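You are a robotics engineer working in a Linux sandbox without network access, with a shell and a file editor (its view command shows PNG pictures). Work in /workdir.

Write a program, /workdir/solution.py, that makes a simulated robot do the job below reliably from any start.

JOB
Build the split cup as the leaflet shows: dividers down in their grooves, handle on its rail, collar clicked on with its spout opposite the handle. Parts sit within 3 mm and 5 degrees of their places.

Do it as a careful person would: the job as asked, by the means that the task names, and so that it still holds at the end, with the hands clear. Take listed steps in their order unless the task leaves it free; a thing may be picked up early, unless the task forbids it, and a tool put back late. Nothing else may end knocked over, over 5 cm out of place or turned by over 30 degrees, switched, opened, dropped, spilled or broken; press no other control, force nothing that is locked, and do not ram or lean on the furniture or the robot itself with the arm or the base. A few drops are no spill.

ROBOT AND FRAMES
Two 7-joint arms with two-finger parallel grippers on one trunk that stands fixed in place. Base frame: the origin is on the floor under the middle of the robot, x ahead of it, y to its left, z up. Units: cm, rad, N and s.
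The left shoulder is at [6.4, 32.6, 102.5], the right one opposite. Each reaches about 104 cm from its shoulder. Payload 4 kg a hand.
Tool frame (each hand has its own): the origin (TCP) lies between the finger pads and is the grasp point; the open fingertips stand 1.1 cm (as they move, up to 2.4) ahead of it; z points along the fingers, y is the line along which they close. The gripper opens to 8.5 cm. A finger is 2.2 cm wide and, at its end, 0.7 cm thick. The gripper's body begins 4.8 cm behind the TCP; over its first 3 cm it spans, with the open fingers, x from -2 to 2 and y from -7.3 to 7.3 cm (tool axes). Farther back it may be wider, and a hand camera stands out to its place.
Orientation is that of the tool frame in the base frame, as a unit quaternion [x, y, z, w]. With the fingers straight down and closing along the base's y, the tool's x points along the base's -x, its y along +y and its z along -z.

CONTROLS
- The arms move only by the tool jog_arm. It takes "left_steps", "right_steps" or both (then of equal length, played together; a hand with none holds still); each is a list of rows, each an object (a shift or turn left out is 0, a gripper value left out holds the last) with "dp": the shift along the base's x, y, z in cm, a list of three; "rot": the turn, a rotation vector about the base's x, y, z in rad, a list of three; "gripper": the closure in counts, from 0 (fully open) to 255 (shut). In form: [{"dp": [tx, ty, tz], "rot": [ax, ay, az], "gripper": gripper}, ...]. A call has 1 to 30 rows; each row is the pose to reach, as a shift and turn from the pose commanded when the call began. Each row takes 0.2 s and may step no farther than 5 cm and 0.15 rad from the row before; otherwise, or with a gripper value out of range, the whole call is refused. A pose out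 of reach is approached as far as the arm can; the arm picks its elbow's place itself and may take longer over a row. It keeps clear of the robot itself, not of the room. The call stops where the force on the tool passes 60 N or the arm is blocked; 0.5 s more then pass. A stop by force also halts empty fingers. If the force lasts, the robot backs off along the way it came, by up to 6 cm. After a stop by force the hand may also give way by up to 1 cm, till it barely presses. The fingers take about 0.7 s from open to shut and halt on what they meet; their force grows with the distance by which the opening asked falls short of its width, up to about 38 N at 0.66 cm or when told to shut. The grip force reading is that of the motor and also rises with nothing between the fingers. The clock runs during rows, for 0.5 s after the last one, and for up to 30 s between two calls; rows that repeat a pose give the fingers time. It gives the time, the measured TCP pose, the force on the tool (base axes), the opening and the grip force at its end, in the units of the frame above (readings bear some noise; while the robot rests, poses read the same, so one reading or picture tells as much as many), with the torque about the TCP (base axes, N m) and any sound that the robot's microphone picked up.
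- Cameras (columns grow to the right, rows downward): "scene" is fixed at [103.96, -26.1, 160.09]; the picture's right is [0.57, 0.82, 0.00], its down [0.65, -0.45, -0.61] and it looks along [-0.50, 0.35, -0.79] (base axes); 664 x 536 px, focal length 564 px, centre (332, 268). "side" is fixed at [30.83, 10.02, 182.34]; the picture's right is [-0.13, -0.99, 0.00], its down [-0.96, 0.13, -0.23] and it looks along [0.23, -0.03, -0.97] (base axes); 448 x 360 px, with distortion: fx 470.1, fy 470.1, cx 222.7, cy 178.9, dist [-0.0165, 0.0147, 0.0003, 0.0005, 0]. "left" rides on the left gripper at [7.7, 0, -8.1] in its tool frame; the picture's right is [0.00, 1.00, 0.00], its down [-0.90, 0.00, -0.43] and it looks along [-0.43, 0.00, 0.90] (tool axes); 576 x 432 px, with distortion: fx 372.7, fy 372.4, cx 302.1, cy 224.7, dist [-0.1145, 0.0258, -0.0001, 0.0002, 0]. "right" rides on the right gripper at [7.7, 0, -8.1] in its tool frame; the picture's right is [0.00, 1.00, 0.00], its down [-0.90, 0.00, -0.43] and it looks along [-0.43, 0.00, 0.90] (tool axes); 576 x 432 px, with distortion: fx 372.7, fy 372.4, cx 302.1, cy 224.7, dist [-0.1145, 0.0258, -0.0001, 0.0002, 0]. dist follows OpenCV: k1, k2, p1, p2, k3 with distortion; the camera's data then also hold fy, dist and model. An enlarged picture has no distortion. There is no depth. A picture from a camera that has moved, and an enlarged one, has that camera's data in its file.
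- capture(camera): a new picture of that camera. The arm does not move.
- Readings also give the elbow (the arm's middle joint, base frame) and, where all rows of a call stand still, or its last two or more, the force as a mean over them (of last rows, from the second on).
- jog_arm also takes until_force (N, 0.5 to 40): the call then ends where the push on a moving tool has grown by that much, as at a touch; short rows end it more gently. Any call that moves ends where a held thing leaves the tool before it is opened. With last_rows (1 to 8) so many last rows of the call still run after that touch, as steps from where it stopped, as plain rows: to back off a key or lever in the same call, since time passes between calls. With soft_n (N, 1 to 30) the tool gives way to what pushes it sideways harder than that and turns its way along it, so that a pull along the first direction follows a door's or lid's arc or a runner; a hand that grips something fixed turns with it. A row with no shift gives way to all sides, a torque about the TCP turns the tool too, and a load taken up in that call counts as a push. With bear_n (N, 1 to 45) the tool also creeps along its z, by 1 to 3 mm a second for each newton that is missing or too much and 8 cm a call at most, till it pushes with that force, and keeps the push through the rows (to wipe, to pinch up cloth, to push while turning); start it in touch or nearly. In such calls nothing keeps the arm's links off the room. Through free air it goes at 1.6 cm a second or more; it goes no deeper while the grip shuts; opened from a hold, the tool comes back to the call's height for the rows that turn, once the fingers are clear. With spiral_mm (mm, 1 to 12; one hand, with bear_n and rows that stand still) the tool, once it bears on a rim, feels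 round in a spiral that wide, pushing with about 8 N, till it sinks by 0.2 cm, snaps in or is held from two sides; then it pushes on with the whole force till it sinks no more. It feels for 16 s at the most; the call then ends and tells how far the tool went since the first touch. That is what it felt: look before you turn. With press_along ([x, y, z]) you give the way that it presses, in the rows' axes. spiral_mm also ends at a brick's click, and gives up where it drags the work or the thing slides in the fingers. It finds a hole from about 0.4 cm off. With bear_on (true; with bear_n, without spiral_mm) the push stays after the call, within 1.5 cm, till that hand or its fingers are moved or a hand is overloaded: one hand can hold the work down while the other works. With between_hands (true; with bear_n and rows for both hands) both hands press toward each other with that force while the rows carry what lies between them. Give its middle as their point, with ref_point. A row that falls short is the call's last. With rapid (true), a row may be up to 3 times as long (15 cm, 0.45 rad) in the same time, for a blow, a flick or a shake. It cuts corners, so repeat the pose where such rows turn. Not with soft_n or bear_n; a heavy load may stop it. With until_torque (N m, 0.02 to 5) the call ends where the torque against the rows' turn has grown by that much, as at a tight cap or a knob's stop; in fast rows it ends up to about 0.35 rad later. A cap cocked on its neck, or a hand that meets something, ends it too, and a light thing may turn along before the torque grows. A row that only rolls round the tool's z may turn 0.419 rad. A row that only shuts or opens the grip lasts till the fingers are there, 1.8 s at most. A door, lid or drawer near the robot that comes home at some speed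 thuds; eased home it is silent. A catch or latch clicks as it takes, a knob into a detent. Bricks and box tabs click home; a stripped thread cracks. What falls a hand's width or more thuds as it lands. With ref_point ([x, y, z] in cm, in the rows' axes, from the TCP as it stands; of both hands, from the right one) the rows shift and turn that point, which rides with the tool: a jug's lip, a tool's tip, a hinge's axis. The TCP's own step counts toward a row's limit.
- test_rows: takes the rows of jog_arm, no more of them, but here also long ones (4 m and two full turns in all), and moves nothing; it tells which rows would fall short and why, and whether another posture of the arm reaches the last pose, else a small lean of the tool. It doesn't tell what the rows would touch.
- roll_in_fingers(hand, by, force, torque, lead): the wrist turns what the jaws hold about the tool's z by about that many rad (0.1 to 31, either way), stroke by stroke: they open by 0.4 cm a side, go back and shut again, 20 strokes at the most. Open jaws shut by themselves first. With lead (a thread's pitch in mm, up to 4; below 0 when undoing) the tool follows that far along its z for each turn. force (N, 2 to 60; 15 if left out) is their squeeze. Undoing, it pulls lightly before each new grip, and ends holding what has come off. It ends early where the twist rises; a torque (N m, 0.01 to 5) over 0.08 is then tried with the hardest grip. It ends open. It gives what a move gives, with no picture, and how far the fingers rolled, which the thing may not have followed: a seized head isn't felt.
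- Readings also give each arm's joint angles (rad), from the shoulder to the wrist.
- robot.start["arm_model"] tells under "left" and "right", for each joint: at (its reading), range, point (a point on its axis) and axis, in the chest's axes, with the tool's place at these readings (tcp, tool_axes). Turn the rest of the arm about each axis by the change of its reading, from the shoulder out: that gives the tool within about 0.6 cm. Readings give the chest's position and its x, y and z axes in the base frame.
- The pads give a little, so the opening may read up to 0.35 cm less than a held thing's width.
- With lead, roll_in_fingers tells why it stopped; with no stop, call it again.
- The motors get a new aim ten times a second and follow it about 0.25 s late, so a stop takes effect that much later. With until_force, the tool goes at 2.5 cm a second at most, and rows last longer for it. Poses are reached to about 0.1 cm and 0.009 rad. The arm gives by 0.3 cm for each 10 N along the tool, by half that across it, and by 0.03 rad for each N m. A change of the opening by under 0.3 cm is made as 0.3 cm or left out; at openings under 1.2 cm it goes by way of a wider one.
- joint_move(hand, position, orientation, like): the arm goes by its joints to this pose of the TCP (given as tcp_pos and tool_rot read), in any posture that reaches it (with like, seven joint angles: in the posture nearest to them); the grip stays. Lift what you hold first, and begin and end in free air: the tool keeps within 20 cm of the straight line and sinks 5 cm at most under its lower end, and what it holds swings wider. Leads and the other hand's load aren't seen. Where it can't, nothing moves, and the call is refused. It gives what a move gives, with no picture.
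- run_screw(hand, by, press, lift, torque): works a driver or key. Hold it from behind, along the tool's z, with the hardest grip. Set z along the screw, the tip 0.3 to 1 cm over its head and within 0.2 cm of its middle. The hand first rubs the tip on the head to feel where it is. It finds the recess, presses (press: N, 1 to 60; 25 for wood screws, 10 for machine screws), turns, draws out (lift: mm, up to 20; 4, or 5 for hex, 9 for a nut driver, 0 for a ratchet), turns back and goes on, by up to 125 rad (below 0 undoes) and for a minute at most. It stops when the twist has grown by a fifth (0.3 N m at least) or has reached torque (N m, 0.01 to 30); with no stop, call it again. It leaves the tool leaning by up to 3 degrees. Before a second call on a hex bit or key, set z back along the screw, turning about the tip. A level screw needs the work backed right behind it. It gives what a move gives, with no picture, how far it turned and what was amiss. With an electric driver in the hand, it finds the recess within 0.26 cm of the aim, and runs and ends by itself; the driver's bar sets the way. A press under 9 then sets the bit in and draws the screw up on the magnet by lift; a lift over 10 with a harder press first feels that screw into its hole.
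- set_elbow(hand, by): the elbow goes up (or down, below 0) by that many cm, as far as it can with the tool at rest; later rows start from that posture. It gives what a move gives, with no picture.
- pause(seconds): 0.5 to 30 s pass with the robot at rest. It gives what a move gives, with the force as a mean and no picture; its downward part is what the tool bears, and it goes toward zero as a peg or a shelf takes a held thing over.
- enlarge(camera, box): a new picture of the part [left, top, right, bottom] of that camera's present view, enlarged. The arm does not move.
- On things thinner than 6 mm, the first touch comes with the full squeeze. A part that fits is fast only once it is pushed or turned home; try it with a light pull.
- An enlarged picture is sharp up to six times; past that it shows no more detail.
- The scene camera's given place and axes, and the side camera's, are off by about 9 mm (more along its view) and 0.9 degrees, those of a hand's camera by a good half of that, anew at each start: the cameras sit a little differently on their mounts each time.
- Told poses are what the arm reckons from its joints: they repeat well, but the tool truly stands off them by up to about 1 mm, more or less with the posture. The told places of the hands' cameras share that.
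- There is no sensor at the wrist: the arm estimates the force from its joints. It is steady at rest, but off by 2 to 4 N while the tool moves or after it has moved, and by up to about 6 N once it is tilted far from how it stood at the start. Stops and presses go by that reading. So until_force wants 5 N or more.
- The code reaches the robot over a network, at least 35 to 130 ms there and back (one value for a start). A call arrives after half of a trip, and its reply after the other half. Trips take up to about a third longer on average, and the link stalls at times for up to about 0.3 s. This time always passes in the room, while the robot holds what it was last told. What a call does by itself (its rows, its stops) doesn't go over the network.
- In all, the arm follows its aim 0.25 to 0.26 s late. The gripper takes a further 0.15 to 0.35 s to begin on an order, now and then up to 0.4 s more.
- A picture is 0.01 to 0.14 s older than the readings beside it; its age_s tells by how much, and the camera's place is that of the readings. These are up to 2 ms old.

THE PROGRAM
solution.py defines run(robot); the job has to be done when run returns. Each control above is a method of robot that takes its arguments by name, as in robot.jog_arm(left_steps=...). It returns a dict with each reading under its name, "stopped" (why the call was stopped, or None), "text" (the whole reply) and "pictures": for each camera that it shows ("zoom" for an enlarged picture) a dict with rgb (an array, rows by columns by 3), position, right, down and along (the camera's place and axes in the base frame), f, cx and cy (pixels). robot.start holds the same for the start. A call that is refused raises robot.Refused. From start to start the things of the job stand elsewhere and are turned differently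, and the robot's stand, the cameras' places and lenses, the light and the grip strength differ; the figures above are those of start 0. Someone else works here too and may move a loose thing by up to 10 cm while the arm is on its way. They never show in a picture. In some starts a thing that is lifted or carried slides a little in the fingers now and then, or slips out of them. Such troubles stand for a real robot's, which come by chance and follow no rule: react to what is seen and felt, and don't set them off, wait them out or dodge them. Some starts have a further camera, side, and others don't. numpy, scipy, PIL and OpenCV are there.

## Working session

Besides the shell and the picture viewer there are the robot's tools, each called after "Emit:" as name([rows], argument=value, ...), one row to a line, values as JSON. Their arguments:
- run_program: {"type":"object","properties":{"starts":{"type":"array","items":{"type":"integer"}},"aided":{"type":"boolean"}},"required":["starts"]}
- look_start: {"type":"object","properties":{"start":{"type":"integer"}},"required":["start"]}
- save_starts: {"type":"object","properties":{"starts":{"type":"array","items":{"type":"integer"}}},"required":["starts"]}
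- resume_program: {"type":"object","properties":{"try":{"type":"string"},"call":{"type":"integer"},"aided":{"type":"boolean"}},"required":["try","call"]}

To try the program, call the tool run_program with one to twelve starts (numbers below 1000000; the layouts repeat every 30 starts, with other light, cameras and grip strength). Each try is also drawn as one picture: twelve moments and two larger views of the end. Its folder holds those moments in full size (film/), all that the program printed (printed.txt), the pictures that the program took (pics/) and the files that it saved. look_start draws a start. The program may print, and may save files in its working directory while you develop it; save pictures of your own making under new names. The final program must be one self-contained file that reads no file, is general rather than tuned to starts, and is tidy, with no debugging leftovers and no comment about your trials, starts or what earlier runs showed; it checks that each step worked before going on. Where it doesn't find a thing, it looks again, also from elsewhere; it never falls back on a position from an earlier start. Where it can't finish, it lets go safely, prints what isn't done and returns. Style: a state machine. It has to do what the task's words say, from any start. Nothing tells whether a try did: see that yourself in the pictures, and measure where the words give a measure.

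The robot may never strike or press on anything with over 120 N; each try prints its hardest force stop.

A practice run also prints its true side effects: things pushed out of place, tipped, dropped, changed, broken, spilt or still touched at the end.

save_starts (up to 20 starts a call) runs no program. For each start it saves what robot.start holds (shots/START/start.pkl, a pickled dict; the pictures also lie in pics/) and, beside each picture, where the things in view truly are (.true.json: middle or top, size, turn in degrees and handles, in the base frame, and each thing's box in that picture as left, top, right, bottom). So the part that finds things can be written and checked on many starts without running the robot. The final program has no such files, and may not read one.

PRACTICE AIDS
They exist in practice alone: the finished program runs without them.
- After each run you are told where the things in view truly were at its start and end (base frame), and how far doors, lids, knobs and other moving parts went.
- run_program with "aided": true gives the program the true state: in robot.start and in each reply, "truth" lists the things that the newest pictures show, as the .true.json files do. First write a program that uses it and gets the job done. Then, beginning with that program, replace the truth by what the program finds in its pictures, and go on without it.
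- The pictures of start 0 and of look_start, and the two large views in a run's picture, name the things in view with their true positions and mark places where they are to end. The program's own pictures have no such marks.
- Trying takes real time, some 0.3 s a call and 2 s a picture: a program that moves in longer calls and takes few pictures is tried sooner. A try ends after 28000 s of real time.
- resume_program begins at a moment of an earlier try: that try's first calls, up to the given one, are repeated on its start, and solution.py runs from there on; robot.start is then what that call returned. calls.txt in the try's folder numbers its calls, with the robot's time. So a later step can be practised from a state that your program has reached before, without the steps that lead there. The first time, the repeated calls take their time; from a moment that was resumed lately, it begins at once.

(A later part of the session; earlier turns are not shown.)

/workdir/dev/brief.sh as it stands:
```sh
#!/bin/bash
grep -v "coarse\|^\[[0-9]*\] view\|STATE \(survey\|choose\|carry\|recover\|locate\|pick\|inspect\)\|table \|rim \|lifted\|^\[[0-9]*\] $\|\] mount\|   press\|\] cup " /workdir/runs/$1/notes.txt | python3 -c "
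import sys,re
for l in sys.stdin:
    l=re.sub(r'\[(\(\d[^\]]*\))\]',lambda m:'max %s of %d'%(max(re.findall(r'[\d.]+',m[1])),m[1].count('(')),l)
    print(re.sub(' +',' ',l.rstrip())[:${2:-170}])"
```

Emit:
run_program(starts=[48,50,53,54,55,56,57,61,62,64,66,67], aided=true)

```text
start 48: the program ran to its end; ended at 1126 s after 805 calls; force stops 0; side effects: sc wide1 on the floor; picture: runs/040_start48/film.png
truly, at the start (base frame, cm): white split cup middle [56.4, -3.3, 80.2], turned 145.0 degrees; narrow pink divider middle [51.5, 26.2, 82.2], turned -84.0 degrees; wide teal divider middle [52.7, 14.7, 82.2], turned -84.0 degrees; wide teal divider middle [60.0, 27.1, 82.2], turned -84.0 degrees; narrow pink divider middle [61.2, 15.6, 82.2], turned -84.0 degrees; purple cup handle middle [49.2, -28.9, 79.4], turned 26.0 degrees; grey spout collar middle [64.9, -31.3, 78.2], turned -1.0 degrees; cup parts board middle [57.2, -25.5, 76.4], turned -90.0 degrees; divider stand middle [56.1, 20.9, 77.6], turned -84.0 degrees; split cup leaflet middle [77.5, -3.0, 89.5], turned -90.0 degrees
truly, at the end (base frame, cm): white split cup middle [50.5, -2.5, 80.2], turned -115.0 degrees; narrow pink divider middle [51.5, 26.2, 82.2], turned -84.0 degrees; wide teal divider middle [51.6, -2.4, 81.7], turned 65.0 degrees; wide teal divider middle [44.2, 16.6, 0.1], turned 33.0 degrees; narrow pink divider middle [61.2, 15.6, 82.2], turned -84.0 degrees; purple cup handle middle [49.2, -28.9, 79.4], turned 26.0 degrees; grey spout collar middle [64.9, -31.3, 78.2], turned -1.0 degrees; cup parts board middle [57.2, -25.5, 76.4], turned -90.0 degrees; divider stand middle [56.1, 20.9, 77.6], turned -84.0 degrees
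setback in pick: the teal divider has slipped out of the fingers
setback in insert: the teal divider has slipped out of the fingers
setback in align: the teal divider has slipped out of the fingers
setback in locate: the teal divider was not found
setback in locate: the teal divider was not found
setback in locate: the teal divider was not found
setback in locate: the teal divider was not found
setback in locate: the teal divider was not found
setback in locate: the teal divider was not found
setback in locate: the teal divider was not found
setback in locate: the teal divider was not found
setback in locate: the teal divider was not found
setback in locate: the teal divider was not found
setback in locate: the teal divider was not found
setback in locate: the teal divider was not found
setback in locate: the teal divider was not found
setback in locate: the teal divider was not found
setback in locate: the teal divider was not found
setback in locate: the teal divider was not found
not done: teal divider not in place, pink divider not in place, pink divider not in place, handle not in place, collar not in place, collar not clicked on
cpu 286

start 50: the simulator could not run this start; take another

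start 53: the program ran to its end; ended at 761 s after 484 calls; force stops 0; side effects: none; picture: runs/040_start53/film.png
truly, at the start (base frame, cm): white split cup middle [63.3, 13.2, 80.2], turned -87.0 degrees; narrow pink divider middle [56.9, 38.1, 82.2], turned -87.0 degrees; wide teal divider middle [57.6, 26.5, 82.2], turned -87.0 degrees; wide teal divider middle [65.4, 38.6, 82.2], turned -87.0 degrees; narrow pink divider middle [66.1, 27.0, 82.2], turned -87.0 degrees; purple cup handle middle [53.0, -2.7, 79.4], turned 44.0 degrees; grey spout collar middle [60.2, -14.1, 78.2], turned -150.0 degrees; divider stand middle [61.2, 32.6, 77.6], turned -87.0 degrees; cup parts board middle [61.0, -7.3, 76.4], turned -90.0 degrees
truly, at the end (base frame, cm): white split cup middle [57.9, 11.6, 80.2], turned -111.0 degrees; narrow pink divider middle [60.5, 11.3, 81.7], turned 69.0 degrees; wide teal divider middle [58.9, 11.8, 81.7], turned -111.0 degrees; wide teal divider middle [57.2, 12.6, 81.7], turned 69.0 degrees; narrow pink divider middle [55.7, 13.1, 81.7], turned 69.0 degrees; purple cup handle middle [55.7, 5.9, 79.9], turned -111.0 degrees; grey spout collar middle [58.4, 13.1, 84.6], turned -110.0 degrees; divider stand middle [61.2, 32.5, 77.6], turned -87.0 degrees
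truly, parts that move: kitchen scale tare button slides from 0 (shut) to 2 (open) mm: -0 at the start, -0 to -0 on the way, -0 at the end
setback in align: the pink divider has slipped out of the fingers
the split cup is built
cpu 113

start 54: the program ran to its end; ended at 552 s after 382 calls; force stops 0; side effects: none; picture: runs/040_start54/film.png
truly, at the start (base frame, cm): white split cup middle [57.1, 4.2, 80.2], turned -104.0 degrees; narrow pink divider middle [51.7, 30.8, 82.2], turned -87.0 degrees; wide teal divider middle [52.3, 19.2, 82.2], turned -87.0 degrees; wide teal divider middle [60.1, 31.2, 82.2], turned -87.0 degrees; narrow pink divider middle [60.8, 19.7, 82.2], turned -87.0 degrees; purple cup handle middle [64.5, -14.1, 79.4], turned -126.0 degrees; grey spout collar middle [50.0, -12.0, 78.1], turned 102.0 degrees; cup parts board middle [57.2, -20.5, 76.4], turned -90.0 degrees; divider stand middle [56.0, 25.2, 77.6], turned -87.0 degrees; split cup leaflet middle [77.5, 2.0, 89.5], turned -90.0 degrees
truly, at the end (base frame, cm): white split cup middle [51.1, 4.6, 80.2], turned -114.0 degrees; narrow pink divider middle [53.6, 4.1, 81.7], turned 66.0 degrees; wide teal divider middle [52.1, 4.7, 81.7], turned 66.0 degrees; wide teal divider middle [50.4, 5.5, 81.7], turned 66.0 degrees; narrow pink divider middle [49.0, 6.2, 81.7], turned 66.0 degrees; purple cup handle middle [48.6, -1.1, 79.9], turned -114.0 degrees; grey spout collar middle [51.7, 6.0, 84.6], turned -113.0 degrees; divider stand middle [56.1, 25.2, 77.6], turned -87.0 degrees
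the split cup is built
cpu 72

start 55: the program ran to its end; ended at 1333 s after 873 calls; force stops 0; side effects: none; picture: runs/040_start55/film.png
truly, at the start (base frame, cm): white split cup middle [64.1, 16.3, 80.2], turned 37.0 degrees; narrow pink divider middle [56.3, 45.3, 82.2], turned -84.0 degrees; wide teal divider middle [57.5, 33.8, 82.2], turned -84.0 degrees; wide teal divider middle [64.7, 46.2, 82.2], turned -84.0 degrees; narrow pink divider middle [66.0, 34.7, 82.2], turned -84.0 degrees; purple cup handle middle [57.5, 2.2, 79.4], turned 166.0 degrees; grey spout collar middle [55.3, -16.4, 78.2], turned 164.0 degrees; cup parts board middle [61.6, -9.6, 76.4], turned -89.0 degrees; divider stand middle [60.9, 39.9, 77.6], turned -84.0 degrees
truly, at the end (base frame, cm): white split cup middle [57.0, 15.7, 80.2], turned -113.0 degrees; narrow pink divider middle [59.6, 15.3, 81.7], turned 67.0 degrees; wide teal divider middle [58.1, 15.9, 81.7], turned 67.0 degrees; wide teal divider middle [56.4, 16.7, 81.7], turned -113.0 degrees; narrow pink divider middle [54.8, 17.2, 81.7], turned 67.0 degrees; purple cup handle middle [54.5, 10.1, 79.9], turned -113.0 degrees; grey spout collar middle [57.6, 17.1, 84.6], turned -112.0 degrees; divider stand middle [60.9, 39.9, 77.6], turned -84.0 degrees
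truly, parts that move: kitchen scale tare button slides from 0 (shut) to 2 (open) mm: -0 at the start, -0 to -0 on the way, -0 at the end
setback in align: the teal divider has slipped out of the fingers
setback in locate: the teal divider cannot be taken as it lies
setback in locate: the teal divider cannot be taken as it lies
setback in locate: the teal divider cannot be taken as it lies
setback in locate: the teal divider cannot be taken as it lies
setback in locate: the teal divider cannot be taken as it lies
setback in locate: the teal divider cannot be taken as it lies
setback in locate: the teal divider cannot be taken as it lies
the split cup is built
cpu 227

start 56: the program ran to its end; ended at 559 s after 387 calls; force stops 0; side effects: none; picture: runs/040_start56/film.png
truly, at the start (base frame, cm): white split cup middle [69.6, 4.4, 80.2], turned 103.0 degrees; narrow pink divider middle [61.6, 30.3, 82.2], turned -87.0 degrees; wide teal divider middle [62.2, 18.7, 82.2], turned -87.0 degrees; wide teal divider middle [70.1, 30.8, 82.2], turned -87.0 degrees; narrow pink divider middle [70.7, 19.2, 82.2], turned -87.0 degrees; purple cup handle middle [69.7, -11.3, 79.4], turned 164.0 degrees; grey spout collar middle [61.0, -22.5, 78.2], turned 1.0 degrees; cup parts board middle [67.2, -20.5, 76.4], turned -90.0 degrees
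truly, at the end (base frame, cm): white split cup middle [61.3, -0.6, 80.2], turned -115.0 degrees; narrow pink divider middle [63.9, -1.2, 81.7], turned -115.0 degrees; wide teal divider middle [62.3, -0.6, 81.7], turned -115.0 degrees; wide teal divider middle [60.7, 0.3, 81.7], turned 65.0 degrees; narrow pink divider middle [59.1, 0.9, 81.7], turned 65.0 degrees; purple cup handle middle [58.8, -6.3, 79.9], turned -114.0 degrees; grey spout collar middle [61.9, 0.7, 84.6], turned -115.0 degrees
truly, parts that move: kitchen scale tare button slides from 0 (shut) to 2 (open) mm: -0 at the start, -0 to -0 on the way, -0 at the end
the split cup is built
cpu 78

start 57: the program ran to its end; ended at 1664 s after 1103 calls; force stops 0; side effects: none; picture: runs/040_start57/film.png
truly, at the start (base frame, cm): white split cup middle [60.9, 16.9, 80.2], turned -179.0 degrees; narrow pink divider middle [51.1, 42.8, 82.2], turned -91.0 degrees; wide teal divider middle [50.9, 31.2, 82.2], turned -91.0 degrees; wide teal divider middle [59.6, 42.6, 82.2], turned -91.0 degrees; narrow pink divider middle [59.4, 31.0, 82.2], turned -91.0 degrees; purple cup handle middle [56.5, -1.3, 79.4], turned -151.0 degrees; grey spout collar middle [60.1, -15.1, 78.2], turned -80.0 degrees; divider stand middle [55.0, 36.9, 77.6], turned -91.0 degrees; cup parts board middle [55.6, -8.5, 76.4], turned -87.0 degrees; split cup leaflet middle [77.5, 17.0, 89.5], turned -90.0 degrees
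truly, at the end (base frame, cm): white split cup middle [51.4, 10.5, 80.2], turned -119.0 degrees; narrow pink divider middle [54.0, 9.7, 81.7], turned -119.0 degrees; wide teal divider middle [52.5, 10.4, 81.7], turned 61.0 degrees; wide teal divider middle [50.9, 11.5, 81.7], turned 61.0 degrees; narrow pink divider middle [49.4, 12.2, 81.7], turned 61.0 degrees; purple cup handle middle [48.4, 5.1, 79.9], turned -119.0 degrees; grey spout collar middle [52.2, 11.8, 84.6], turned -118.0 degrees; divider stand middle [55.0, 36.8, 77.6], turned -90.0 degrees
truly, parts that move: kitchen scale tare button slides from 0 (shut) to 2 (open) mm: -0 at the start, -0 to -0 on the way, -0 at the end; spinner switch turns from -12 (shut) to 12 (open) degrees: -12 at the start, -12 to -12 on the way, -12 at the end
setback in align: the teal divider has slipped out of the fingers
setback in hand_over: the teal divider has slipped out of the fingers
setback in pick: the teal divider has slipped out of the fingers
setback in align: the pink divider has slipped out of the fingers
setback in pick: the fingers did not close on the pink divider
setback in pick: the fingers did not close on the pink divider
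setback in pick: the fingers did not close on the pink divider
setback in set_down: the pink divider has slipped out of the fingers
setback in set_down: the pink divider has slipped out of the fingers
the split cup is built
cpu 270

start 61: the program ran to its end; ended at 542 s after 388 calls; force stops 0; side effects: none; picture: runs/040_start61/film.png
truly, at the start (base frame, cm): white split cup middle [62.2, 8.4, 80.2], turned 125.0 degrees; narrow pink divider middle [56.8, 37.5, 82.2], turned -87.0 degrees; wide teal divider middle [57.3, 25.9, 82.2], turned -87.0 degrees; wide teal divider middle [65.3, 37.9, 82.2], turned -87.0 degrees; narrow pink divider middle [65.8, 26.3, 82.2], turned -87.0 degrees; purple cup handle middle [67.8, -6.9, 79.4], turned -40.0 degrees; grey spout collar middle [63.2, -25.9, 78.2], turned 71.0 degrees; divider stand middle [61.0, 31.9, 77.6], turned -87.0 degrees; cup parts board middle [61.2, -17.3, 76.4], turned -89.0 degrees; split cup leaflet middle [82.5, 7.0, 89.5], turned -90.0 degrees
truly, at the end (base frame, cm): white split cup middle [56.3, 1.5, 80.2], turned -114.0 degrees; narrow pink divider middle [59.0, 1.0, 81.7], turned 66.0 degrees; wide teal divider middle [57.4, 1.6, 81.7], turned 66.0 degrees; wide teal divider middle [55.7, 2.4, 81.7], turned 66.0 degrees; narrow pink divider middle [54.2, 3.1, 81.7], turned 66.0 degrees; purple cup handle middle [53.8, -4.1, 79.9], turned -114.0 degrees; grey spout collar middle [56.9, 2.9, 84.6], turned -115.0 degrees; divider stand middle [61.0, 31.9, 77.6], turned -87.0 degrees
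truly, parts that move: kitchen scale tare button slides from 0 (shut) to 2 (open) mm: -0 at the start, -0 to -0 on the way, -0 at the end
the split cup is built
cpu 68

start 62: the program ran to its end; ended at 609 s after 389 calls; force stops 0; side effects: none; picture: runs/040_start62/film.png
truly, at the start (base frame, cm): white split cup middle [71.4, 17.1, 80.2], turned -87.0 degrees; narrow pink divider middle [61.6, 47.2, 82.2], turned -87.0 degrees; wide teal divider middle [62.3, 35.6, 82.2], turned -87.0 degrees; wide teal divider middle [70.1, 47.7, 82.2], turned -87.0 degrees; narrow pink divider middle [70.8, 36.1, 82.2], turned -87.0 degrees; purple cup handle middle [58.2, 4.8, 79.4], turned -134.0 degrees; grey spout collar middle [69.5, -14.0, 78.2], turned -88.0 degrees; spinner switch middle [80.8, -61.0, 78.4], turned to -12.0 degrees (shut -12.0, open 12.0); divider stand middle [65.9, 41.6, 77.6], turned -87.0 degrees
truly, at the end (base frame, cm): white split cup middle [61.6, 18.1, 80.2], turned -110.0 degrees; narrow pink divider middle [64.2, 17.7, 81.7], turned -110.0 degrees; wide teal divider middle [62.6, 18.2, 81.7], turned 70.0 degrees; wide teal divider middle [60.9, 18.9, 81.7], turned 70.0 degrees; narrow pink divider middle [59.4, 19.5, 81.7], turned 70.0 degrees; purple cup handle middle [59.4, 12.3, 79.9], turned -110.0 degrees; grey spout collar middle [62.1, 19.5, 84.6], turned -110.0 degrees; divider stand middle [66.1, 41.6, 77.6], turned -86.0 degrees
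truly, parts that move: spinner switch turns from -12 (shut) to 12 (open) degrees: -12 at the start, -12 to -12 on the way, -12 at the end; kitchen scale tare button slides from 0 (shut) to 2 (open) mm: -0 at the start, -0 to -0 on the way, -0 at the end
the split cup is built
cpu 76

start 64: the program ran to its end; ended at 884 s after 589 calls; force stops 0; side effects: none; picture: runs/040_start64/film.png
truly, at the start (base frame, cm): white split cup middle [64.5, 11.3, 80.2], turned -29.0 degrees; narrow pink divider middle [56.1, 39.6, 82.2], turned -86.0 degrees; wide teal divider middle [56.9, 28.0, 82.2], turned -86.0 degrees; wide teal divider middle [64.6, 40.2, 82.2], turned -86.0 degrees; narrow pink divider middle [65.4, 28.6, 82.2], turned -86.0 degrees; purple cup handle middle [60.0, -4.7, 79.4], turned 141.0 degrees; grey spout collar middle [64.0, -19.5, 78.2], turned 73.0 degrees; divider stand middle [60.5, 34.1, 77.6], turned -86.0 degrees; cup parts board middle [60.2, -10.3, 76.4], turned -89.0 degrees
truly, at the end (base frame, cm): white split cup middle [56.4, 8.4, 80.2], turned -114.0 degrees; narrow pink divider middle [59.0, 7.9, 81.7], turned 66.0 degrees; wide teal divider middle [57.5, 8.6, 81.7], turned -114.0 degrees; wide teal divider middle [55.8, 9.4, 81.7], turned 66.0 degrees; narrow pink divider middle [54.2, 10.0, 81.7], turned 66.0 degrees; purple cup handle middle [53.9, 2.8, 79.9], turned -114.0 degrees; grey spout collar middle [57.0, 9.8, 84.6], turned -113.0 degrees; divider stand middle [60.4, 34.1, 77.6], turned -86.0 degrees
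truly, parts that move: kitchen scale tare button slides from 0 (shut) to 2 (open) mm: -0 at the start, -0 to -0 on the way, -0 at the end
setback in align: the teal divider has slipped out of the fingers
setback in pick: the teal divider has slipped out of the fingers
setback in hand_over: the teal divider has slipped out of the fingers
the split cup is built
cpu 136

start 66: the program ran to its end; ended at 681 s after 478 calls; force stops 0; side effects: none; picture: runs/040_start66/film.png
truly, at the start (base frame, cm): white split cup middle [64.5, 13.9, 80.2], turned -92.0 degrees; narrow pink divider middle [58.2, 40.3, 82.2], turned -90.0 degrees; wide teal divider middle [58.2, 28.7, 82.2], turned -90.0 degrees; wide teal divider middle [66.7, 40.3, 82.2], turned -90.0 degrees; narrow pink divider middle [66.7, 28.7, 82.2], turned -90.0 degrees; purple cup handle middle [60.1, 0.1, 79.4], turned -13.0 degrees; grey spout collar middle [63.5, -12.7, 78.2], turned 3.0 degrees; divider stand middle [62.2, 34.5, 77.6], turned -90.0 degrees; cup parts board middle [61.7, -5.6, 76.4], turned -87.0 degrees
truly, at the end (base frame, cm): white split cup middle [56.8, 13.9, 80.2], turned -112.0 degrees; narrow pink divider middle [59.4, 13.5, 81.7], turned 68.0 degrees; wide teal divider middle [57.9, 14.1, 81.7], turned 68.0 degrees; wide teal divider middle [56.2, 14.8, 81.7], turned 68.0 degrees; narrow pink divider middle [54.7, 15.4, 81.7], turned 68.0 degrees; purple cup handle middle [54.6, 8.2, 79.9], turned -111.0 degrees; grey spout collar middle [57.4, 15.3, 84.6], turned -112.0 degrees; divider stand middle [62.3, 34.5, 77.6], turned -90.0 degrees
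truly, parts that move: kitchen scale tare button slides from 0 (shut) to 2 (open) mm: -0 at the start, -0 to -0 on the way, -0 at the end
setback in check: the teal divider is not seen in its place
setback in check: the teal divider is not seen in its place
the split cup is built
cpu 106

start 67: the program ran to its end; ended at 1313 s after 948 calls; force stops 0; side effects: none; picture: runs/040_start67/film.png
truly, at the start (base frame, cm): white split cup middle [67.2, 0.0, 80.2], turned 21.0 degrees; narrow pink divider middle [61.4, 27.0, 82.2], turned -86.0 degrees; wide teal divider middle [62.2, 15.4, 82.2], turned -86.0 degrees; wide teal divider middle [69.9, 27.6, 82.2], turned -86.0 degrees; narrow pink divider middle [70.7, 16.0, 82.2], turned -86.0 degrees; purple cup handle middle [72.6, -30.8, 79.4], turned 93.0 degrees; grey spout collar middle [64.1, -30.2, 78.2], turned -85.0 degrees; cup parts board middle [67.0, -21.2, 76.4], turned -91.0 degrees
truly, at the end (base frame, cm): white split cup middle [61.0, -1.6, 80.2], turned -115.0 degrees; narrow pink divider middle [61.2, 27.0, 82.2], turned -86.0 degrees; wide teal divider middle [62.1, -1.4, 81.7], turned 65.0 degrees; wide teal divider middle [63.1, 24.8, 81.9], turned -93.0 degrees; narrow pink divider middle [70.7, 16.0, 82.2], turned -86.0 degrees; purple cup handle middle [72.6, -30.8, 79.4], turned 93.0 degrees; grey spout collar middle [64.1, -30.2, 78.2], turned -85.0 degrees
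setback in align: the teal divider has slipped out of the fingers
setback in locate: the teal divider cannot be taken as it lies
setback in locate: the teal divider cannot be taken as it lies
setback in locate: the teal divider cannot be taken as it lies
setback in locate: the teal divider cannot be taken as it lies
setback in locate: the teal divider cannot be taken as it lies
setback in locate: the teal divider cannot be taken as it lies
setback in locate: the teal divider cannot be taken as it lies
setback in locate: the teal divider was not found
setback in locate: the teal divider cannot be taken as it lies
setback in locate: the teal divider cannot be taken as it lies
setback in locate: the teal divider cannot be taken as it lies
setback in locate: the teal divider cannot be taken as it lies
setback in locate: the teal divider cannot be taken as it lies
setback in locate: the teal divider cannot be taken as it lies
setback in locate: the teal divider cannot be taken as it lies
setback in locate: the teal divider cannot be taken as it lies
setback in locate: the teal divider cannot be taken as it lies
setback in locate: the teal divider cannot be taken as it lies
not done: teal divider not in place, pink divider not in place, pink divider not in place, handle not in place, collar not in place, collar not clicked on
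cpu 316
```

```bash
cd /workdir; dev/brief.sh 040_start48 190 | sed -n '/loose teal/,/was not found/p' | head -70
```

```text
[96] loose teal divider max 0.88 of 2 [52.78 14.68 76.84] yaw 96.0 tilt 0.1 <off [ 0.07 -0.01 -0.06] -0.0 true tilt 0>
[96] plan left 0.0 grasp t [-0. 0. 10.7] r [ 0. 180. 0.] goal [51.6 -2.38 76.41] yaw -115.4 tilt 0.0
[100] before grasp 1.0 t [ 0. 0.01 -0. ] r [-0.03 -0.02 0.04] <off [ 0.06 -0.01 -0.07] -0.0 true tilt 0>
[103] gripped 0.24 31.1 [-2. -0.9 0.2] t [-0.01 -0.07 -0.01] r [-0.39 0.2 0.24]
[104] ! jog_arm ['stopped in row 8 (left hand): the held thing left the tool; the commanded pose is now the measured one']
>> setback in pick: the teal divider has slipped out of the fingers
[140] loose teal divider max 0.12 of 20 [45.87 4.33 84.95] yaw -52.3 tilt 30.3 <off [ -7.1 -12.92 7.33] 31.7 true tilt 2>
[140] inspect 1.0 [50.8 -2. 76.03] yaw -115.4 tilt 0.0
[140] check teal divider 0.0 t [-0.03 -0.02 -0. ] r [ 0. -0. 0.09] <off [ -1. -16.95 -0.47] -31.4 true tilt 2>
[149] loose teal divider max 0.88 of 2 [52.83 14.67 76.82] yaw 96.0 tilt 2.3 <off [ 0.02 0.05 -0.08] -0.0 true tilt 2>
[149] plan left 0.0 grasp t [ 0. 0. 10.7] r [180. 0. 0.] goal [51.61 -2.39 76.43] yaw -115.5 tilt 0.0
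[154] before grasp 0.76 t [-0. 0.03 -0.01] r [0.04 0.02 0.02] <off [-0.01 0.05 -0.09] -0.0 true tilt 2>
[157] gripped 0.24 31.0 [-1.3 0.9 -0.1] t [ 0.02 -0.01 -0.04] r [ 0.05 0.05 -0.01]
[158] STATE align teal divider t 217.4
[159] route [[8.7, 14.6, 16.7], [16.6, 4.3, 16.7], [16.6, 4.3, 16.7], [16.6, 4.3, 22.2], [7.9, -2.4, 22.2]]
[170] held 0.98 moved t [-0.01 0.07 -0.65] r [ 0.21 -0.19 -0.47] to seat t [-0.09 0.13 10.59] r [ 0.23 0.07 -0.34] <off [ 0.05 -0.06 -0.02] -0.9 true tilt 0> max 0.98 of 3
[174] held 0.98 moved t [ 0.02 0.01 -0.02] r [ 0.04 0.03 -0.18] to seat t [-0.03 0.06 8.61] r [0.12 0.07 0.11] <off [ 0.04 0.02 -0. ] -0.4 true tilt 0> max 0.98 of 3
[175] STATE insert teal divider t 241.0
[177] lower 6.8 (0, 0) False t [-0.02 0.03 6.78] r [ 0.12 0.07 -0.05] [-2.4 -2.3 0.1] [ 0.09 0.02 -0.05]
[178] ! jog_arm ['stopped in row 10 (left hand): the held thing left the tool; the commanded pose is now the measured one']
>> setback in insert: the teal divider has slipped out of the fingers
[217] loose teal divider max 0.99 of 2 [51.64 -2.43 76.41] yaw -115.2 tilt 0.3 <off [ 0.01 -0.04 0.01] -0.2 true tilt 0>
[217] inspect 1.0 [50.78 -2.07 76.01] yaw -115.5 tilt 0.0
[217] check teal divider 1.0 t [-0.02 0. -0.01] r [0. 0. 0.03] <off [ 0. -0.04 0. ] -0.3 true tilt 0>
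[226] loose teal divider max 0.88 of 2 [60.04 27.14 76.79] yaw 96.0 tilt 0.1 <off [ 0.04 0.04 -0.11] -0.0 true tilt 0>
[226] plan left 0.32 grasp t [-0. 0. 10.7] r [ 0. 180. 0.] goal [49.96 -1.69 76.41] yaw -115.3 tilt 0.0
[230] before grasp 1.0 t [-0.03 0.05 -0.02] r [0.06 0.01 0.07] <off [-0. 0.01 -0.13] 0.1 true tilt 0>
[233] gripped 0.24 30.3 [-1. 0.8 -0.1] t [-0.09 -0. -0.08] r [-0.24 -0.02 -0.1 ]
[234] STATE align teal divider t 320.4
[235] route [[15.9, 27.1, 16.7], [9.5, 8.7, 16.7], [9.5, 8.7, 16.7], [9.5, 8.7, 22.2], [5.8, -1.7, 22.2]]
[237] ! jog_arm ['stopped in row 19 (left hand): the held thing left the tool; the commanded pose is now the measured one']
>> setback in align: the teal divider has slipped out of the fingers
[238] ! jog_arm ['heard: thud']
[273] loose teal divider max 0.44 of 16 [55.04 -4.45 77.38] yaw -115.4 tilt 29.9 <off [ 1.05 -0.91 0.27] -0.4 true tilt 0>
[273] inspect 1.0 [50.77 -2.07 76.01] yaw -115.3 tilt 0.0
[273] check teal divider 0.0 t [0. 0. 0.] r [-0. -0. 0.] <off [-1.64 0.72 0.01] -0.3 true tilt 0>
>> setback in locate: the teal divider was not found
[307] loose teal divider max 0.43 of 14 [56.1 1.73 80.63] yaw -35.9 tilt 85.3 <off [ 1.99 -0.51 -0.63] 79.1 true tilt 0>
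[307] inspect 1.0 [50.78 -2.07 76. ] yaw -115.4 tilt 0.0
[307] check teal divider 0.08 t [-0.05 0.13 0.09] r [-0. -0. 0.18] <off [-1.5 0.71 0.09] -0.2 true tilt 0>
>> setback in locate: the teal divider was not found
[341] loose teal divider max 0.47 of 15 [55.03 -4.54 77.5 ] yaw -115.3 tilt 30.6 <off [ 0.99 -0.99 0.36] -0.3 true tilt 0>
[341] inspect 1.0 [50.78 -2.07 76.01] yaw -115.3 tilt 0.0
[341] check teal divider 0.09 t [-0.1 0.15 0. ] r [-0. -0. 0.49] <off [-1.45 0.74 0.01] 0.2 true tilt 0>
>> setback in locate: the teal divider was not found
[376] loose teal divider max 0.41 of 14 [56.01 1.69 80.69] yaw -35.4 tilt 85.5 <off [ 1.91 -0.56 -0.6 ] 79.6 true tilt 0>
[376] inspect 1.0 [50.78 -2.06 76. ] yaw -115.3 tilt 0.0
[376] check teal divider 0.08 t [-0.1 0.16 0. ] r [-0. -0. 0.5] <off [-1.45 0.75 -0. ] 0.2 true tilt 0>
>> setback in locate: the teal divider was not found
[410] loose teal divider max 0.47 of 17 [55.03 -4.42 77.46] yaw -115.3 tilt 30.2 <off [ 1.03 -0.88 0.35] -0.3 true tilt 0>
[410] inspect 1.0 [50.78 -2.05 76.02] yaw -115.3 tilt 0.0
[410] check teal divider 0.0 t [0. 0. 0.] r [-0. -0. 0.] <off [-1.63 0.73 0.01] -0.3 true tilt 0>
>> setback in locate: the teal divider was not found
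[447] loose teal divider max 0.41 of 14 [56.15 1.93 80.64] yaw -32.5 tilt 86.9 <off [ 2.11 -0.36 -0.77] 82.5 true tilt 0>
[447] inspect 1.0 [50.76 -2.07 76.01] yaw -115.3 tilt 0.0
[447] check teal divider 0.08 t [-0.04 0.11 0.1 ] r [-0. -0. 0.09] <off [-1.53 0.71 0.1 ] -0.2 true tilt 0>
>> setback in locate: the teal divider was not found
[481] loose teal divider max 0.47 of 17 [55.03 -4.55 77.43] yaw -115.3 tilt 30.2 <off [ 1.02 -1.01 0.31] -0.3 true tilt 0>
[481] inspect 1.0 [50.78 -2.09 76.01] yaw -115.3 tilt 0.0
[481] check teal divider 0.08 t [-0.09 0.17 0.02] r [-0. -0. 0.39] <off [-1.43 0.71 0.03] 0.1 true tilt 0>
>> setback in locate: the teal divider was not found
[518] loose teal divider max 0.4 of 15 [55.93 1.59 80.69] yaw -35.1 tilt 85.6 <off [ 1.85 -0.67 -0.6 ] 79.9 true tilt 0>
[518] inspect 1.0 [50.78 -2.07 76. ] yaw -115.3 tilt 0.0
[518] check teal divider 0.08 t [-0.1 0.17 0.01] r [-0. -0. 0.48] <off [-1.44 0.74 0.01] 0.2 true tilt 0>
>> setback in locate: the teal divider was not found
[553] loose teal divider max 0.48 of 17 [54.99 -4.54 77.47] yaw -115.3 tilt 30.2 <off [ 0.98 -1.01 0.35] -0.3 true tilt 0>
[553] inspect 1.0 [50.79 -2.08 76. ] yaw -115.3 tilt 0.0
[553] check teal divider 0.0 t [-0.04 -0.01 0. ] r [ 0. -0. 0.06] <off [-1.62 0.75 -0. ] -0.3 true tilt 0>
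>> setback in locate: the teal divider was not found
[588] loose teal divider max 0.45 of 16 [54.88 -4.54 77.56] yaw -115.3 tilt 30.1 <off [ 0.87 -1.01 0.44] -0.3 true tilt 0>
```

```bash
cd /workdir && for s in 67 55; do dev/brief.sh 040_start$s 190 | grep -A16 -B6 "in align" | head -30; echo; done;  dev/brief.sh 040_start55 190 | grep -A28 "cannot be taken" | tail -29 | head -16; dev/brief.sh 040_start66 190 | grep -B7 -A4 "not seen in"
```

```text
[141] plan left 0.55 grasp t [-0. 0. 10.7] r [ 0. 180. 0.] goal [60.41 -0.63 76.33] yaw -115.0 tilt 0.0
[145] before grasp 0.85 t [ 0.02 0.04 -0. ] r [-0.06 -0.05 0.06] <off [-0.06 0.12 -0.15] 0.2 true tilt 0>
[148] gripped 0.25 30.2 [-2.1 1. -1.4] t [ 0. -0.02 0.13] r [0.05 0.48 0.51]
[149] STATE align teal divider t 234.1
[150] route [[15.7, 27.7, 16.7], [11.5, 27.7, 16.7], [9.7, 9.8, 16.7], [9.7, 9.8, 16.7], [9.7, 9.8, 22.2], [6.3, -0.6, 22.2]]
[152] ! jog_arm ['stopped in row 5 (left hand): the held thing left the tool; the commanded pose is now the measured one']
>> setback in align: the teal divider has slipped out of the fingers
[189] loose teal divider max 0.45 of 14 [65.73 1.48 80.7 ] yaw -25.3 tilt 89.8 <off [ 1.39 -1.93 -0.98] 89.7 true tilt 0>
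[189] inspect 1.0 [61.15 -1.05 75.93] yaw -115.0 tilt 0.0
[189] check teal divider 0.1 t [0.15 0.02 0.12] r [-0. 0. -0.26] <off [-1.81 0.59 0.06] -0.1 true tilt 0>
[198] loose teal divider max 0.99 of 2 [64.75 24.82 76.89] yaw -92.5 tilt 19.1 <off [-0.08 0.09 -0. ] 0.5 true tilt 19>
>> setback in locate: the teal divider cannot be taken as it lies
[234] loose teal divider max 0.41 of 15 [65.7 1.51 80.76] yaw -25.1 tilt 89.9 <off [ 1.37 -1.9 -0.93] 89.9 true tilt 0>
[234] inspect 0.99 [61.16 -1.04 75.92] yaw -114.9 tilt 0.0
[234] check teal divider 0.07 t [0.15 0.02 0.12] r [-0. 0. -0.25] <off [-1.8 0.59 0.06] -0.1 true tilt 0>
[244] loose teal divider max 0.95 of 4 [64.74 24.82 76.91] yaw -92.5 tilt 19.0 <off [-0.09 0.1 0.02] 0.5 true tilt 19>
>> setback in locate: the teal divider cannot be taken as it lies
[280] loose teal divider max 0.42 of 15 [59.27 -7.38 82.82] yaw 71.8 tilt 89.4 <off [-0.62 -1.16 1.18] 6.8 true tilt 0>
[280] inspect 1.0 [61.17 -1.06 75.9 ] yaw -114.9 tilt 0.0
[280] check teal divider 0.11 t [0.13 0. 0.1 ] r [-0. 0. -0.22] <off [-1.8 0.6 0.01] -0.1 true tilt 0>
[289] loose teal divider max 0.98 of 2 [64.75 24.81 76.88] yaw -92.6 tilt 19.1 <off [-0.08 0.08 -0.01] 0.4 true tilt 19>
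>> setback in locate: the teal divider cannot be taken as it lies
[326] loose teal divider max 0.49 of 15 [65.99 1.58 80.94] yaw -24.9 tilt 90.0 <off [ 1.66 -1.83 -0.76] -89.9 true tilt 0>

[143] plan left 0.32 grasp t [-0. 0. 10.7] r [ 0. 180. 0.] goal [55.66 16.47 76.38] yaw -115.6 tilt 0.0
[147] before grasp 0.86 t [ 0.05 0.06 -0.13] r [0.24 0.05 0.31] <off [ 0.13 -0. -0.11] 0.1 true tilt 0>
[150] gripped 0.24 27.3 [ 0.6 -1.7 -0.5] t [-0. 0.08 -0. ] r [-0.01 0.15 -0.1 ]
[151] STATE align teal divider t 211.9
[152] route [[15.4, 46.2, 16.5], [9.5, 27.0, 16.5], [9.5, 27.0, 16.5], [9.5, 27.0, 22.0], [6.2, 16.5, 22.0]]
[153] ! jog_arm ['stopped in row 6 (left hand): the held thing left the tool; the commanded pose is now the measured one']
>> setback in align: the teal divider has slipped out of the fingers
[191] loose teal divider max 0.61 of 14 [55.11 17.01 76.96] yaw 64.5 tilt 19.1 <off [-0.52 0.57 0.26] 0.5 true tilt 0>
[191] inspect 1.0 [56.54 16.05 76. ] yaw -115.6 tilt 0.0
[191] check teal divider 0.0 t [0. 0. 0.] r [-0. -0. 0.] <off [-1.48 0.74 0.01] 0.4 true tilt 0>
[200] loose teal divider max 0.98 of 2 [62.77 40.2 78.39] yaw 108.9 tilt 90.0 <off [ 0.09 0.02 -0.01] -0.1 true tilt 90>
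[200] plan left 0.4 grasp t [2.65 1.39 3.95] r [90. 0. 0.] goal [69.88 24.75 76.29] yaw -45.0 tilt 90.0
[207] before grasp 1.0 t [-0.03 -0.02 -0.07] r [-0.05 -0.04 -0.05] <off [ 0.03 -0.03 -0.04] -0.1 true tilt 90>
[210] pinch False t [0.1 0. 1.16] r [-0.07 0.16 0.03] 8.52 [ 0.2 -1.1 1.3]
[211] gripped 7.88 33.2 [ 0.3 -1.4 2.2] t [0.11 0. 1.12] r [-0.07 0.16 0.03]
[212] STATE set_down teal divider t 311.4
[213] route [[16.5, 43.7, 8.5], [16.5, 43.7, 16.0], [19.9, 20.0, 16.0], [19.9, 20.0, 5.6]]
[218] set down True t [0.05 0.87 0.02] r [ 0.01 -0.15 -0.01] 7.88
[228] loose teal divider max 1.0 of 2 [70.12 24.64 76. ] yaw -45.3 tilt 89.6 <off [ 0.15 0.01 -0.07] -0.3 true tilt 90>
[228] plan left 3.07 grasp t [2.43 1.56 3.95] r [89.75 7.85 7.85] goal [66.14 26.3 76.29] yaw 0.0 tilt 90.0
[232] before grasp 1.0 t [-0.06 0.04 0.06] r [0.16 0.06 0.37] <off [ 0.07 0. -0.05] -0.2 true tilt 90>
[235] pinch True t [-0.03 0.01 0.33] r [0.19 0.03 0.07] 8.52 [ 0.7 -1.1 0.3]
[236] gripped 7.88 33.0 [1. 0.4 3.4] t [ 0.02 -0.29 0.04] r [ 0.23 -0.23 -0.18]

>> setback in locate: the teal divider cannot be taken as it lies
[587] loose teal divider max 0.48 of 17 [60.11 21.58 82.93] yaw -116.8 tilt 89.2 <off [0.63 1.09 1.31] -0.8 true tilt 0>
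[587] inspect 1.0 [56.52 16.06 75.99] yaw -115.6 tilt 0.0
[587] check teal divider 0.0 t [0. 0. 0.] r [ 0. 0. -0.] <off [-1.5 0.75 0. ] 0.5 true tilt 0>
[598] loose teal divider max 1.0 of 2 [66.25 26.56 76.05] yaw 1.0 tilt 90.0 <off [ 0.15 -0.04 -0.05] 0.0 true tilt 90>
[598] plan left 3.99 grasp t [0. 1.36 3.5 ] r [ 69.28 -69.28 69.28] goal [65.24 22.92 79.06] yaw 25.0 tilt 45.0
[603] before grasp 1.0 t [-0.07 0.01 -0.05] r [-0.02 -0.03 -0.02] <off [ 0.08 0.01 -0.04] 0.0 true tilt 90>
[607] pinch True t [ 0. -0.01 0.31] r [ 0.09 -0.15 -0.11] 8.52 [ 0.1 -0.2 1.4]
[608] gripped 8.0 32.6 [-0.5 -0.9 3.5] t [-0.03 0.01 0.07] r [ 0.17 -0.07 -0.11]
[609] STATE hand_over teal divider t 924.6
[610] route [[17.1, 23.1, 6.1], [16.7, 21.5, 6.2]]
[612] held 1.0 moved t [ 0.03 -0.02 -0.03] r [ 0. -0.03 0.14] to seat False <off [ 0.08 -0.05 -0.05] -0.1 true tilt 45> max 1.0 of 3
[612] plan right 1.32 grasp t [-0.41 0. 10.63] r [177.27 0. 31.26] goal [55.7 16.45 76.4 ] yaw 64.5 tilt 0.0
[616] before grasp 1.0 t [0.02 0.27 0. ] r [ 0.17 -0. 0.05] <off [0.02 0.12 0.13] -0.1 true tilt 45>
[619] gripped 0.24 27.2 [ 0.6 -0.5 -0.3] t [-0.04 -0.01 0.02] r [-0.25 0. -0. ]
[621] STATE align teal divider t 941.8
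[122] held 0.85 moved t [0.17 0.01 0.25] r [ 0.44 0.62 -0.8 ] to seat t [ 0.13 0.27 11.32] r [ 0.46 0.88 -1.05] <off [-0.21 -0.17 0.06] -0.5 true tilt 0> max 0.85 of 3
[126] held 0.83 moved t [-0.01 0.01 0.04] r [ 0.12 -0.27 0.01] to seat t [0.02 0.11 8.52] r [ 0.23 -0.39 -0.02] <off [-0.22 -0.19 0.08] -0.5 true tilt 1> max 0.83 of 3
[127] STATE insert teal divider t 174.9
[129] lower 6.8 (0, 0) False t [-0.07 0.08 6.77] r [-0.07 0.2 -0.03] [0. 1.1 0.8] [-0.21 -0.05 0.13]
[130] lower -0.3 (0, 0) False t [-0.07 0.14 0.15] r [ 0.05 0.4 -0.03] [-1.1 -0.2 8.7] [ 0.1 -0.14 0.02]
[132] STATE check teal divider t 186.0
[134] check teal divider 0.93 t [ 0.27 -0.04 0.12] r [-0. 0. 0.09] <off [-0.21 -0.18 0.07] 0.2 true tilt 0>
>> setback in check: the teal divider is not seen in its place
[177] loose teal divider max 0.98 of 2 [57.33 13.84 76.29] yaw -114.9 tilt 0.1 <off [-0.06 0.05 -0.11] 0.1 true tilt 0>
[177] inspect 1.0 [56.54 14.19 75.9 ] yaw -114.9 tilt 0.0
[177] check teal divider 0.99 t [-0.04 -0.03 -0.02] r [ 0. -0. -0.1] <off [-0.06 0.06 -0.1 ] 0.2 true tilt 0>
[183] loose teal divider max 0.83 of 2 [66.77 40.42 76.76] yaw 90.0 tilt 0.3 <off [ 0.05 0.09 -0.14] 0.0 true tilt 0>
--
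[202] held 0.69 moved t [ 0.07 -0.07 0.06] r [ 0.04 0.2 -0.28] to seat t [ 0.02 0.05 11.17] r [-0.09 0.42 -0.76] <off [-0.14 -0.07 -0.1 ] -0.3 true tilt 0> max 0.69 of 14
[206] held 0.84 moved t [0.11 0.03 0.14] r [ 0.23 0.22 -0.68] to seat t [ 0.03 -0.06 8.76] r [ 0.18 0.48 -0.98] <off [-0.23 -0.18 0.09] -0.6 true tilt 0> max 0.84 of 3
[207] STATE insert teal divider t 276.6
[209] lower 6.8 (0, 0) False t [0.02 0.03 6.81] r [-0.13 -0. 0.1 ] [-0.6 1.6 0.9] [-0.15 -0.13 0.2 ]
[210] lower -0.3 (0, 0) False t [-0.03 0.02 0.15] r [-0.04 0.35 0.16] [-1.9 0.6 9. ] [0.07 0.08 0.15]
[212] STATE check teal divider t 287.8
[214] check teal divider 0.82 t [ 0.02 -0.03 0.01] r [-0. -0. 3.59] <off [-0.07 0.06 -0.01] 0.2 true tilt 0>
>> setback in check: the teal divider is not seen in its place
[256] loose teal divider max 0.65 of 20 [55.75 15.07 76.67] yaw 67.3 tilt 17.4 <off [-0.58 0.67 0.03] 0.3 true tilt 0>
[256] inspect 1.0 [56.99 14.17 75.91] yaw -116.3 tilt 0.0
[256] check teal divider 0.99 t [-0.09 -0.04 -0.02] r [ 0. -0. 0.1] <off [-0.05 0.12 -0.11] 0.3 true tilt 0>
[262] loose pink divider max 0.85 of 2 [58.26 40.34 76.66] yaw 90.2 tilt 0.0 <off [ 0.06 0.04 -0.24] 0.2 true tilt 0>
```

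```bash
cd /workdir; for d in runs/040_*; do echo $d $(ls -tr --time-style=+%H:%M -l $d/pics 2>/dev/null | awk 'NR==2{print $6} END{print $6}') $(stat -c %y $d/notes.txt 2>/dev/null | cut -c12-16) $(ls $d | tr '\n' ' '); done; uptime
```

```text
runs/040_start48 00:00 00:00 10:01 calls.txt film film.png notes.txt pics printed.txt rec.pkl solution.py
runs/040_start50 00:00 00:00 pics printed.txt solution.py
runs/040_start53 00:00 00:00 09:54 calls.txt film film.png notes.txt pics printed.txt rec.pkl solution.py
runs/040_start54 00:00 00:00 09:50 calls.txt film film.png notes.txt pics printed.txt rec.pkl solution.py
runs/040_start55 00:00 00:00 10:03 calls.txt film film.png notes.txt pics printed.txt rec.pkl solution.py
runs/040_start56 00:00 00:00 09:51 calls.txt film film.png notes.txt pics printed.txt rec.pkl solution.py
runs/040_start57 00:00 00:00 10:08 calls.txt film film.png notes.txt pics printed.txt rec.pkl solution.py
runs/040_start61 00:00 00:00 09:50 calls.txt film film.png notes.txt pics printed.txt rec.pkl solution.py
runs/040_start62 00:00 00:00 09:51 calls.txt film film.png notes.txt pics printed.txt rec.pkl solution.py
runs/040_start64 00:00 00:00 09:57 calls.txt film film.png notes.txt pics printed.txt rec.pkl solution.py
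runs/040_start66 00:00 00:00 09:53 calls.txt film film.png notes.txt pics printed.txt rec.pkl solution.py
runs/040_start67 00:00 00:00 10:03 calls.txt film film.png notes.txt pics printed.txt rec.pkl solution.py
 19:55:02 up 12:31,  0 users,  load average: 0.02, 0.01, 0.00
```

```bash
cd /workdir && cat runs/040_start50/printed.txt | head; ls runs/040_start50/pics | sort -n | tail -4; ls runs/040_start50/pics | wc -l; stat -c '%y %n' runs/040_start50/*; ps aux | head -20
```

```text
setback in pick: the cup has been moved
setback in align: the teal divider has slipped out of the fingers
setback in pick: the teal divider has been moved
setback in hand_over: the teal divider is not seen in the fingers
setback in pick: the teal divider has slipped out of the fingers
setback in pick: the teal divider has been moved
setback in recover: no clear way for the right arm to [65. 27. 87.]
setback in recover: no clear way for the right arm to [65. 27. 87.]
setback in recover: no clear way for the right arm to [65. 27. 87.]
setback in recover: no clear way for the right arm to [65. 27. 87.]
524_zoom.json
524_zoom.png
529_zoom.json
529_zoom.png
200
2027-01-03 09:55:32.618755158 +0000 runs/040_start50/pics
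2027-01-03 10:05:03.222484804 +0000 runs/040_start50/printed.txt
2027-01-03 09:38:35.857791574 +0000 runs/040_start50/solution.py
USER       PID %CPU %MEM    VSZ   RSS TTY      STAT START   TIME COMMAND
root         1  0.2  0.3  65196 13112 ?        S<Ll 07:23   1:49 /process_api --firecracker-init --addr 0.0.0.0:2024 --max-ws-buffer-size 32768 --block-local-connections --log-vsock-port 5002 --control-vsock-port 5001 --listen-vsock-port 2024 --tcp-readiness-only --auth-required
root         2  0.0  0.0      0     0 ?        S    07:23   0:00 [kthreadd]
root         3  0.0  0.0      0     0 ?        S    07:23   0:00 [pool_workqueue_release]
root         4  0.0  0.0      0     0 ?        I<   07:23   0:00 [kworker/R-rcu_gp]
root         5  0.0  0.0      0     0 ?        I<   07:23   0:00 [kworker/R-sync_wq]
root         6  0.0  0.0      0     0 ?        I<   07:23   0:00 [kworker/R-kvfree_rcu_reclaim]
root         7  0.0  0.0      0     0 ?        I<   07:23   0:00 [kworker/R-slub_flushwq]
root         8  0.0  0.0      0     0 ?        I<   07:23   0:00 [kworker/R-netns]
root        10  0.0  0.0      0     0 ?        I<   07:23   0:00 [kworker/0:0H-events_highpri]
root        13  0.0  0.0      0     0 ?        I<   07:23   0:00 [kworker/R-mm_percpu_wq]
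root        14  0.0  0.0      0     0 ?        S    07:23   0:00 [ksoftirqd/0]
root        15  0.0  0.0      0     0 ?        I    07:23   0:02 [rcu_preempt]
root        16  0.0  0.0      0     0 ?        S    07:23   0:00 [rcu_exp_par_gp_kthread_worker/0]
root        17  0.0  0.0      0     0 ?        S    07:23   0:00 [rcu_exp_gp_kthread_worker]
root        18  0.0  0.0      0     0 ?        S    07:23   0:00 [migration/0]
root        19  0.0  0.0      0     0 ?        I<   07:23   0:00 [kworker/R-vmap_drain]
root        20  0.0  0.0      0     0 ?        I<   07:23   0:00 [kworker/R-vmap_drain_helpers]
root        21  0.0  0.0      0     0 ?        S    07:23   0:00 [cpuhp/0]
root        22  0.0  0.0      0     0 ?        S    07:23   0:00 [cpuhp/1]
```

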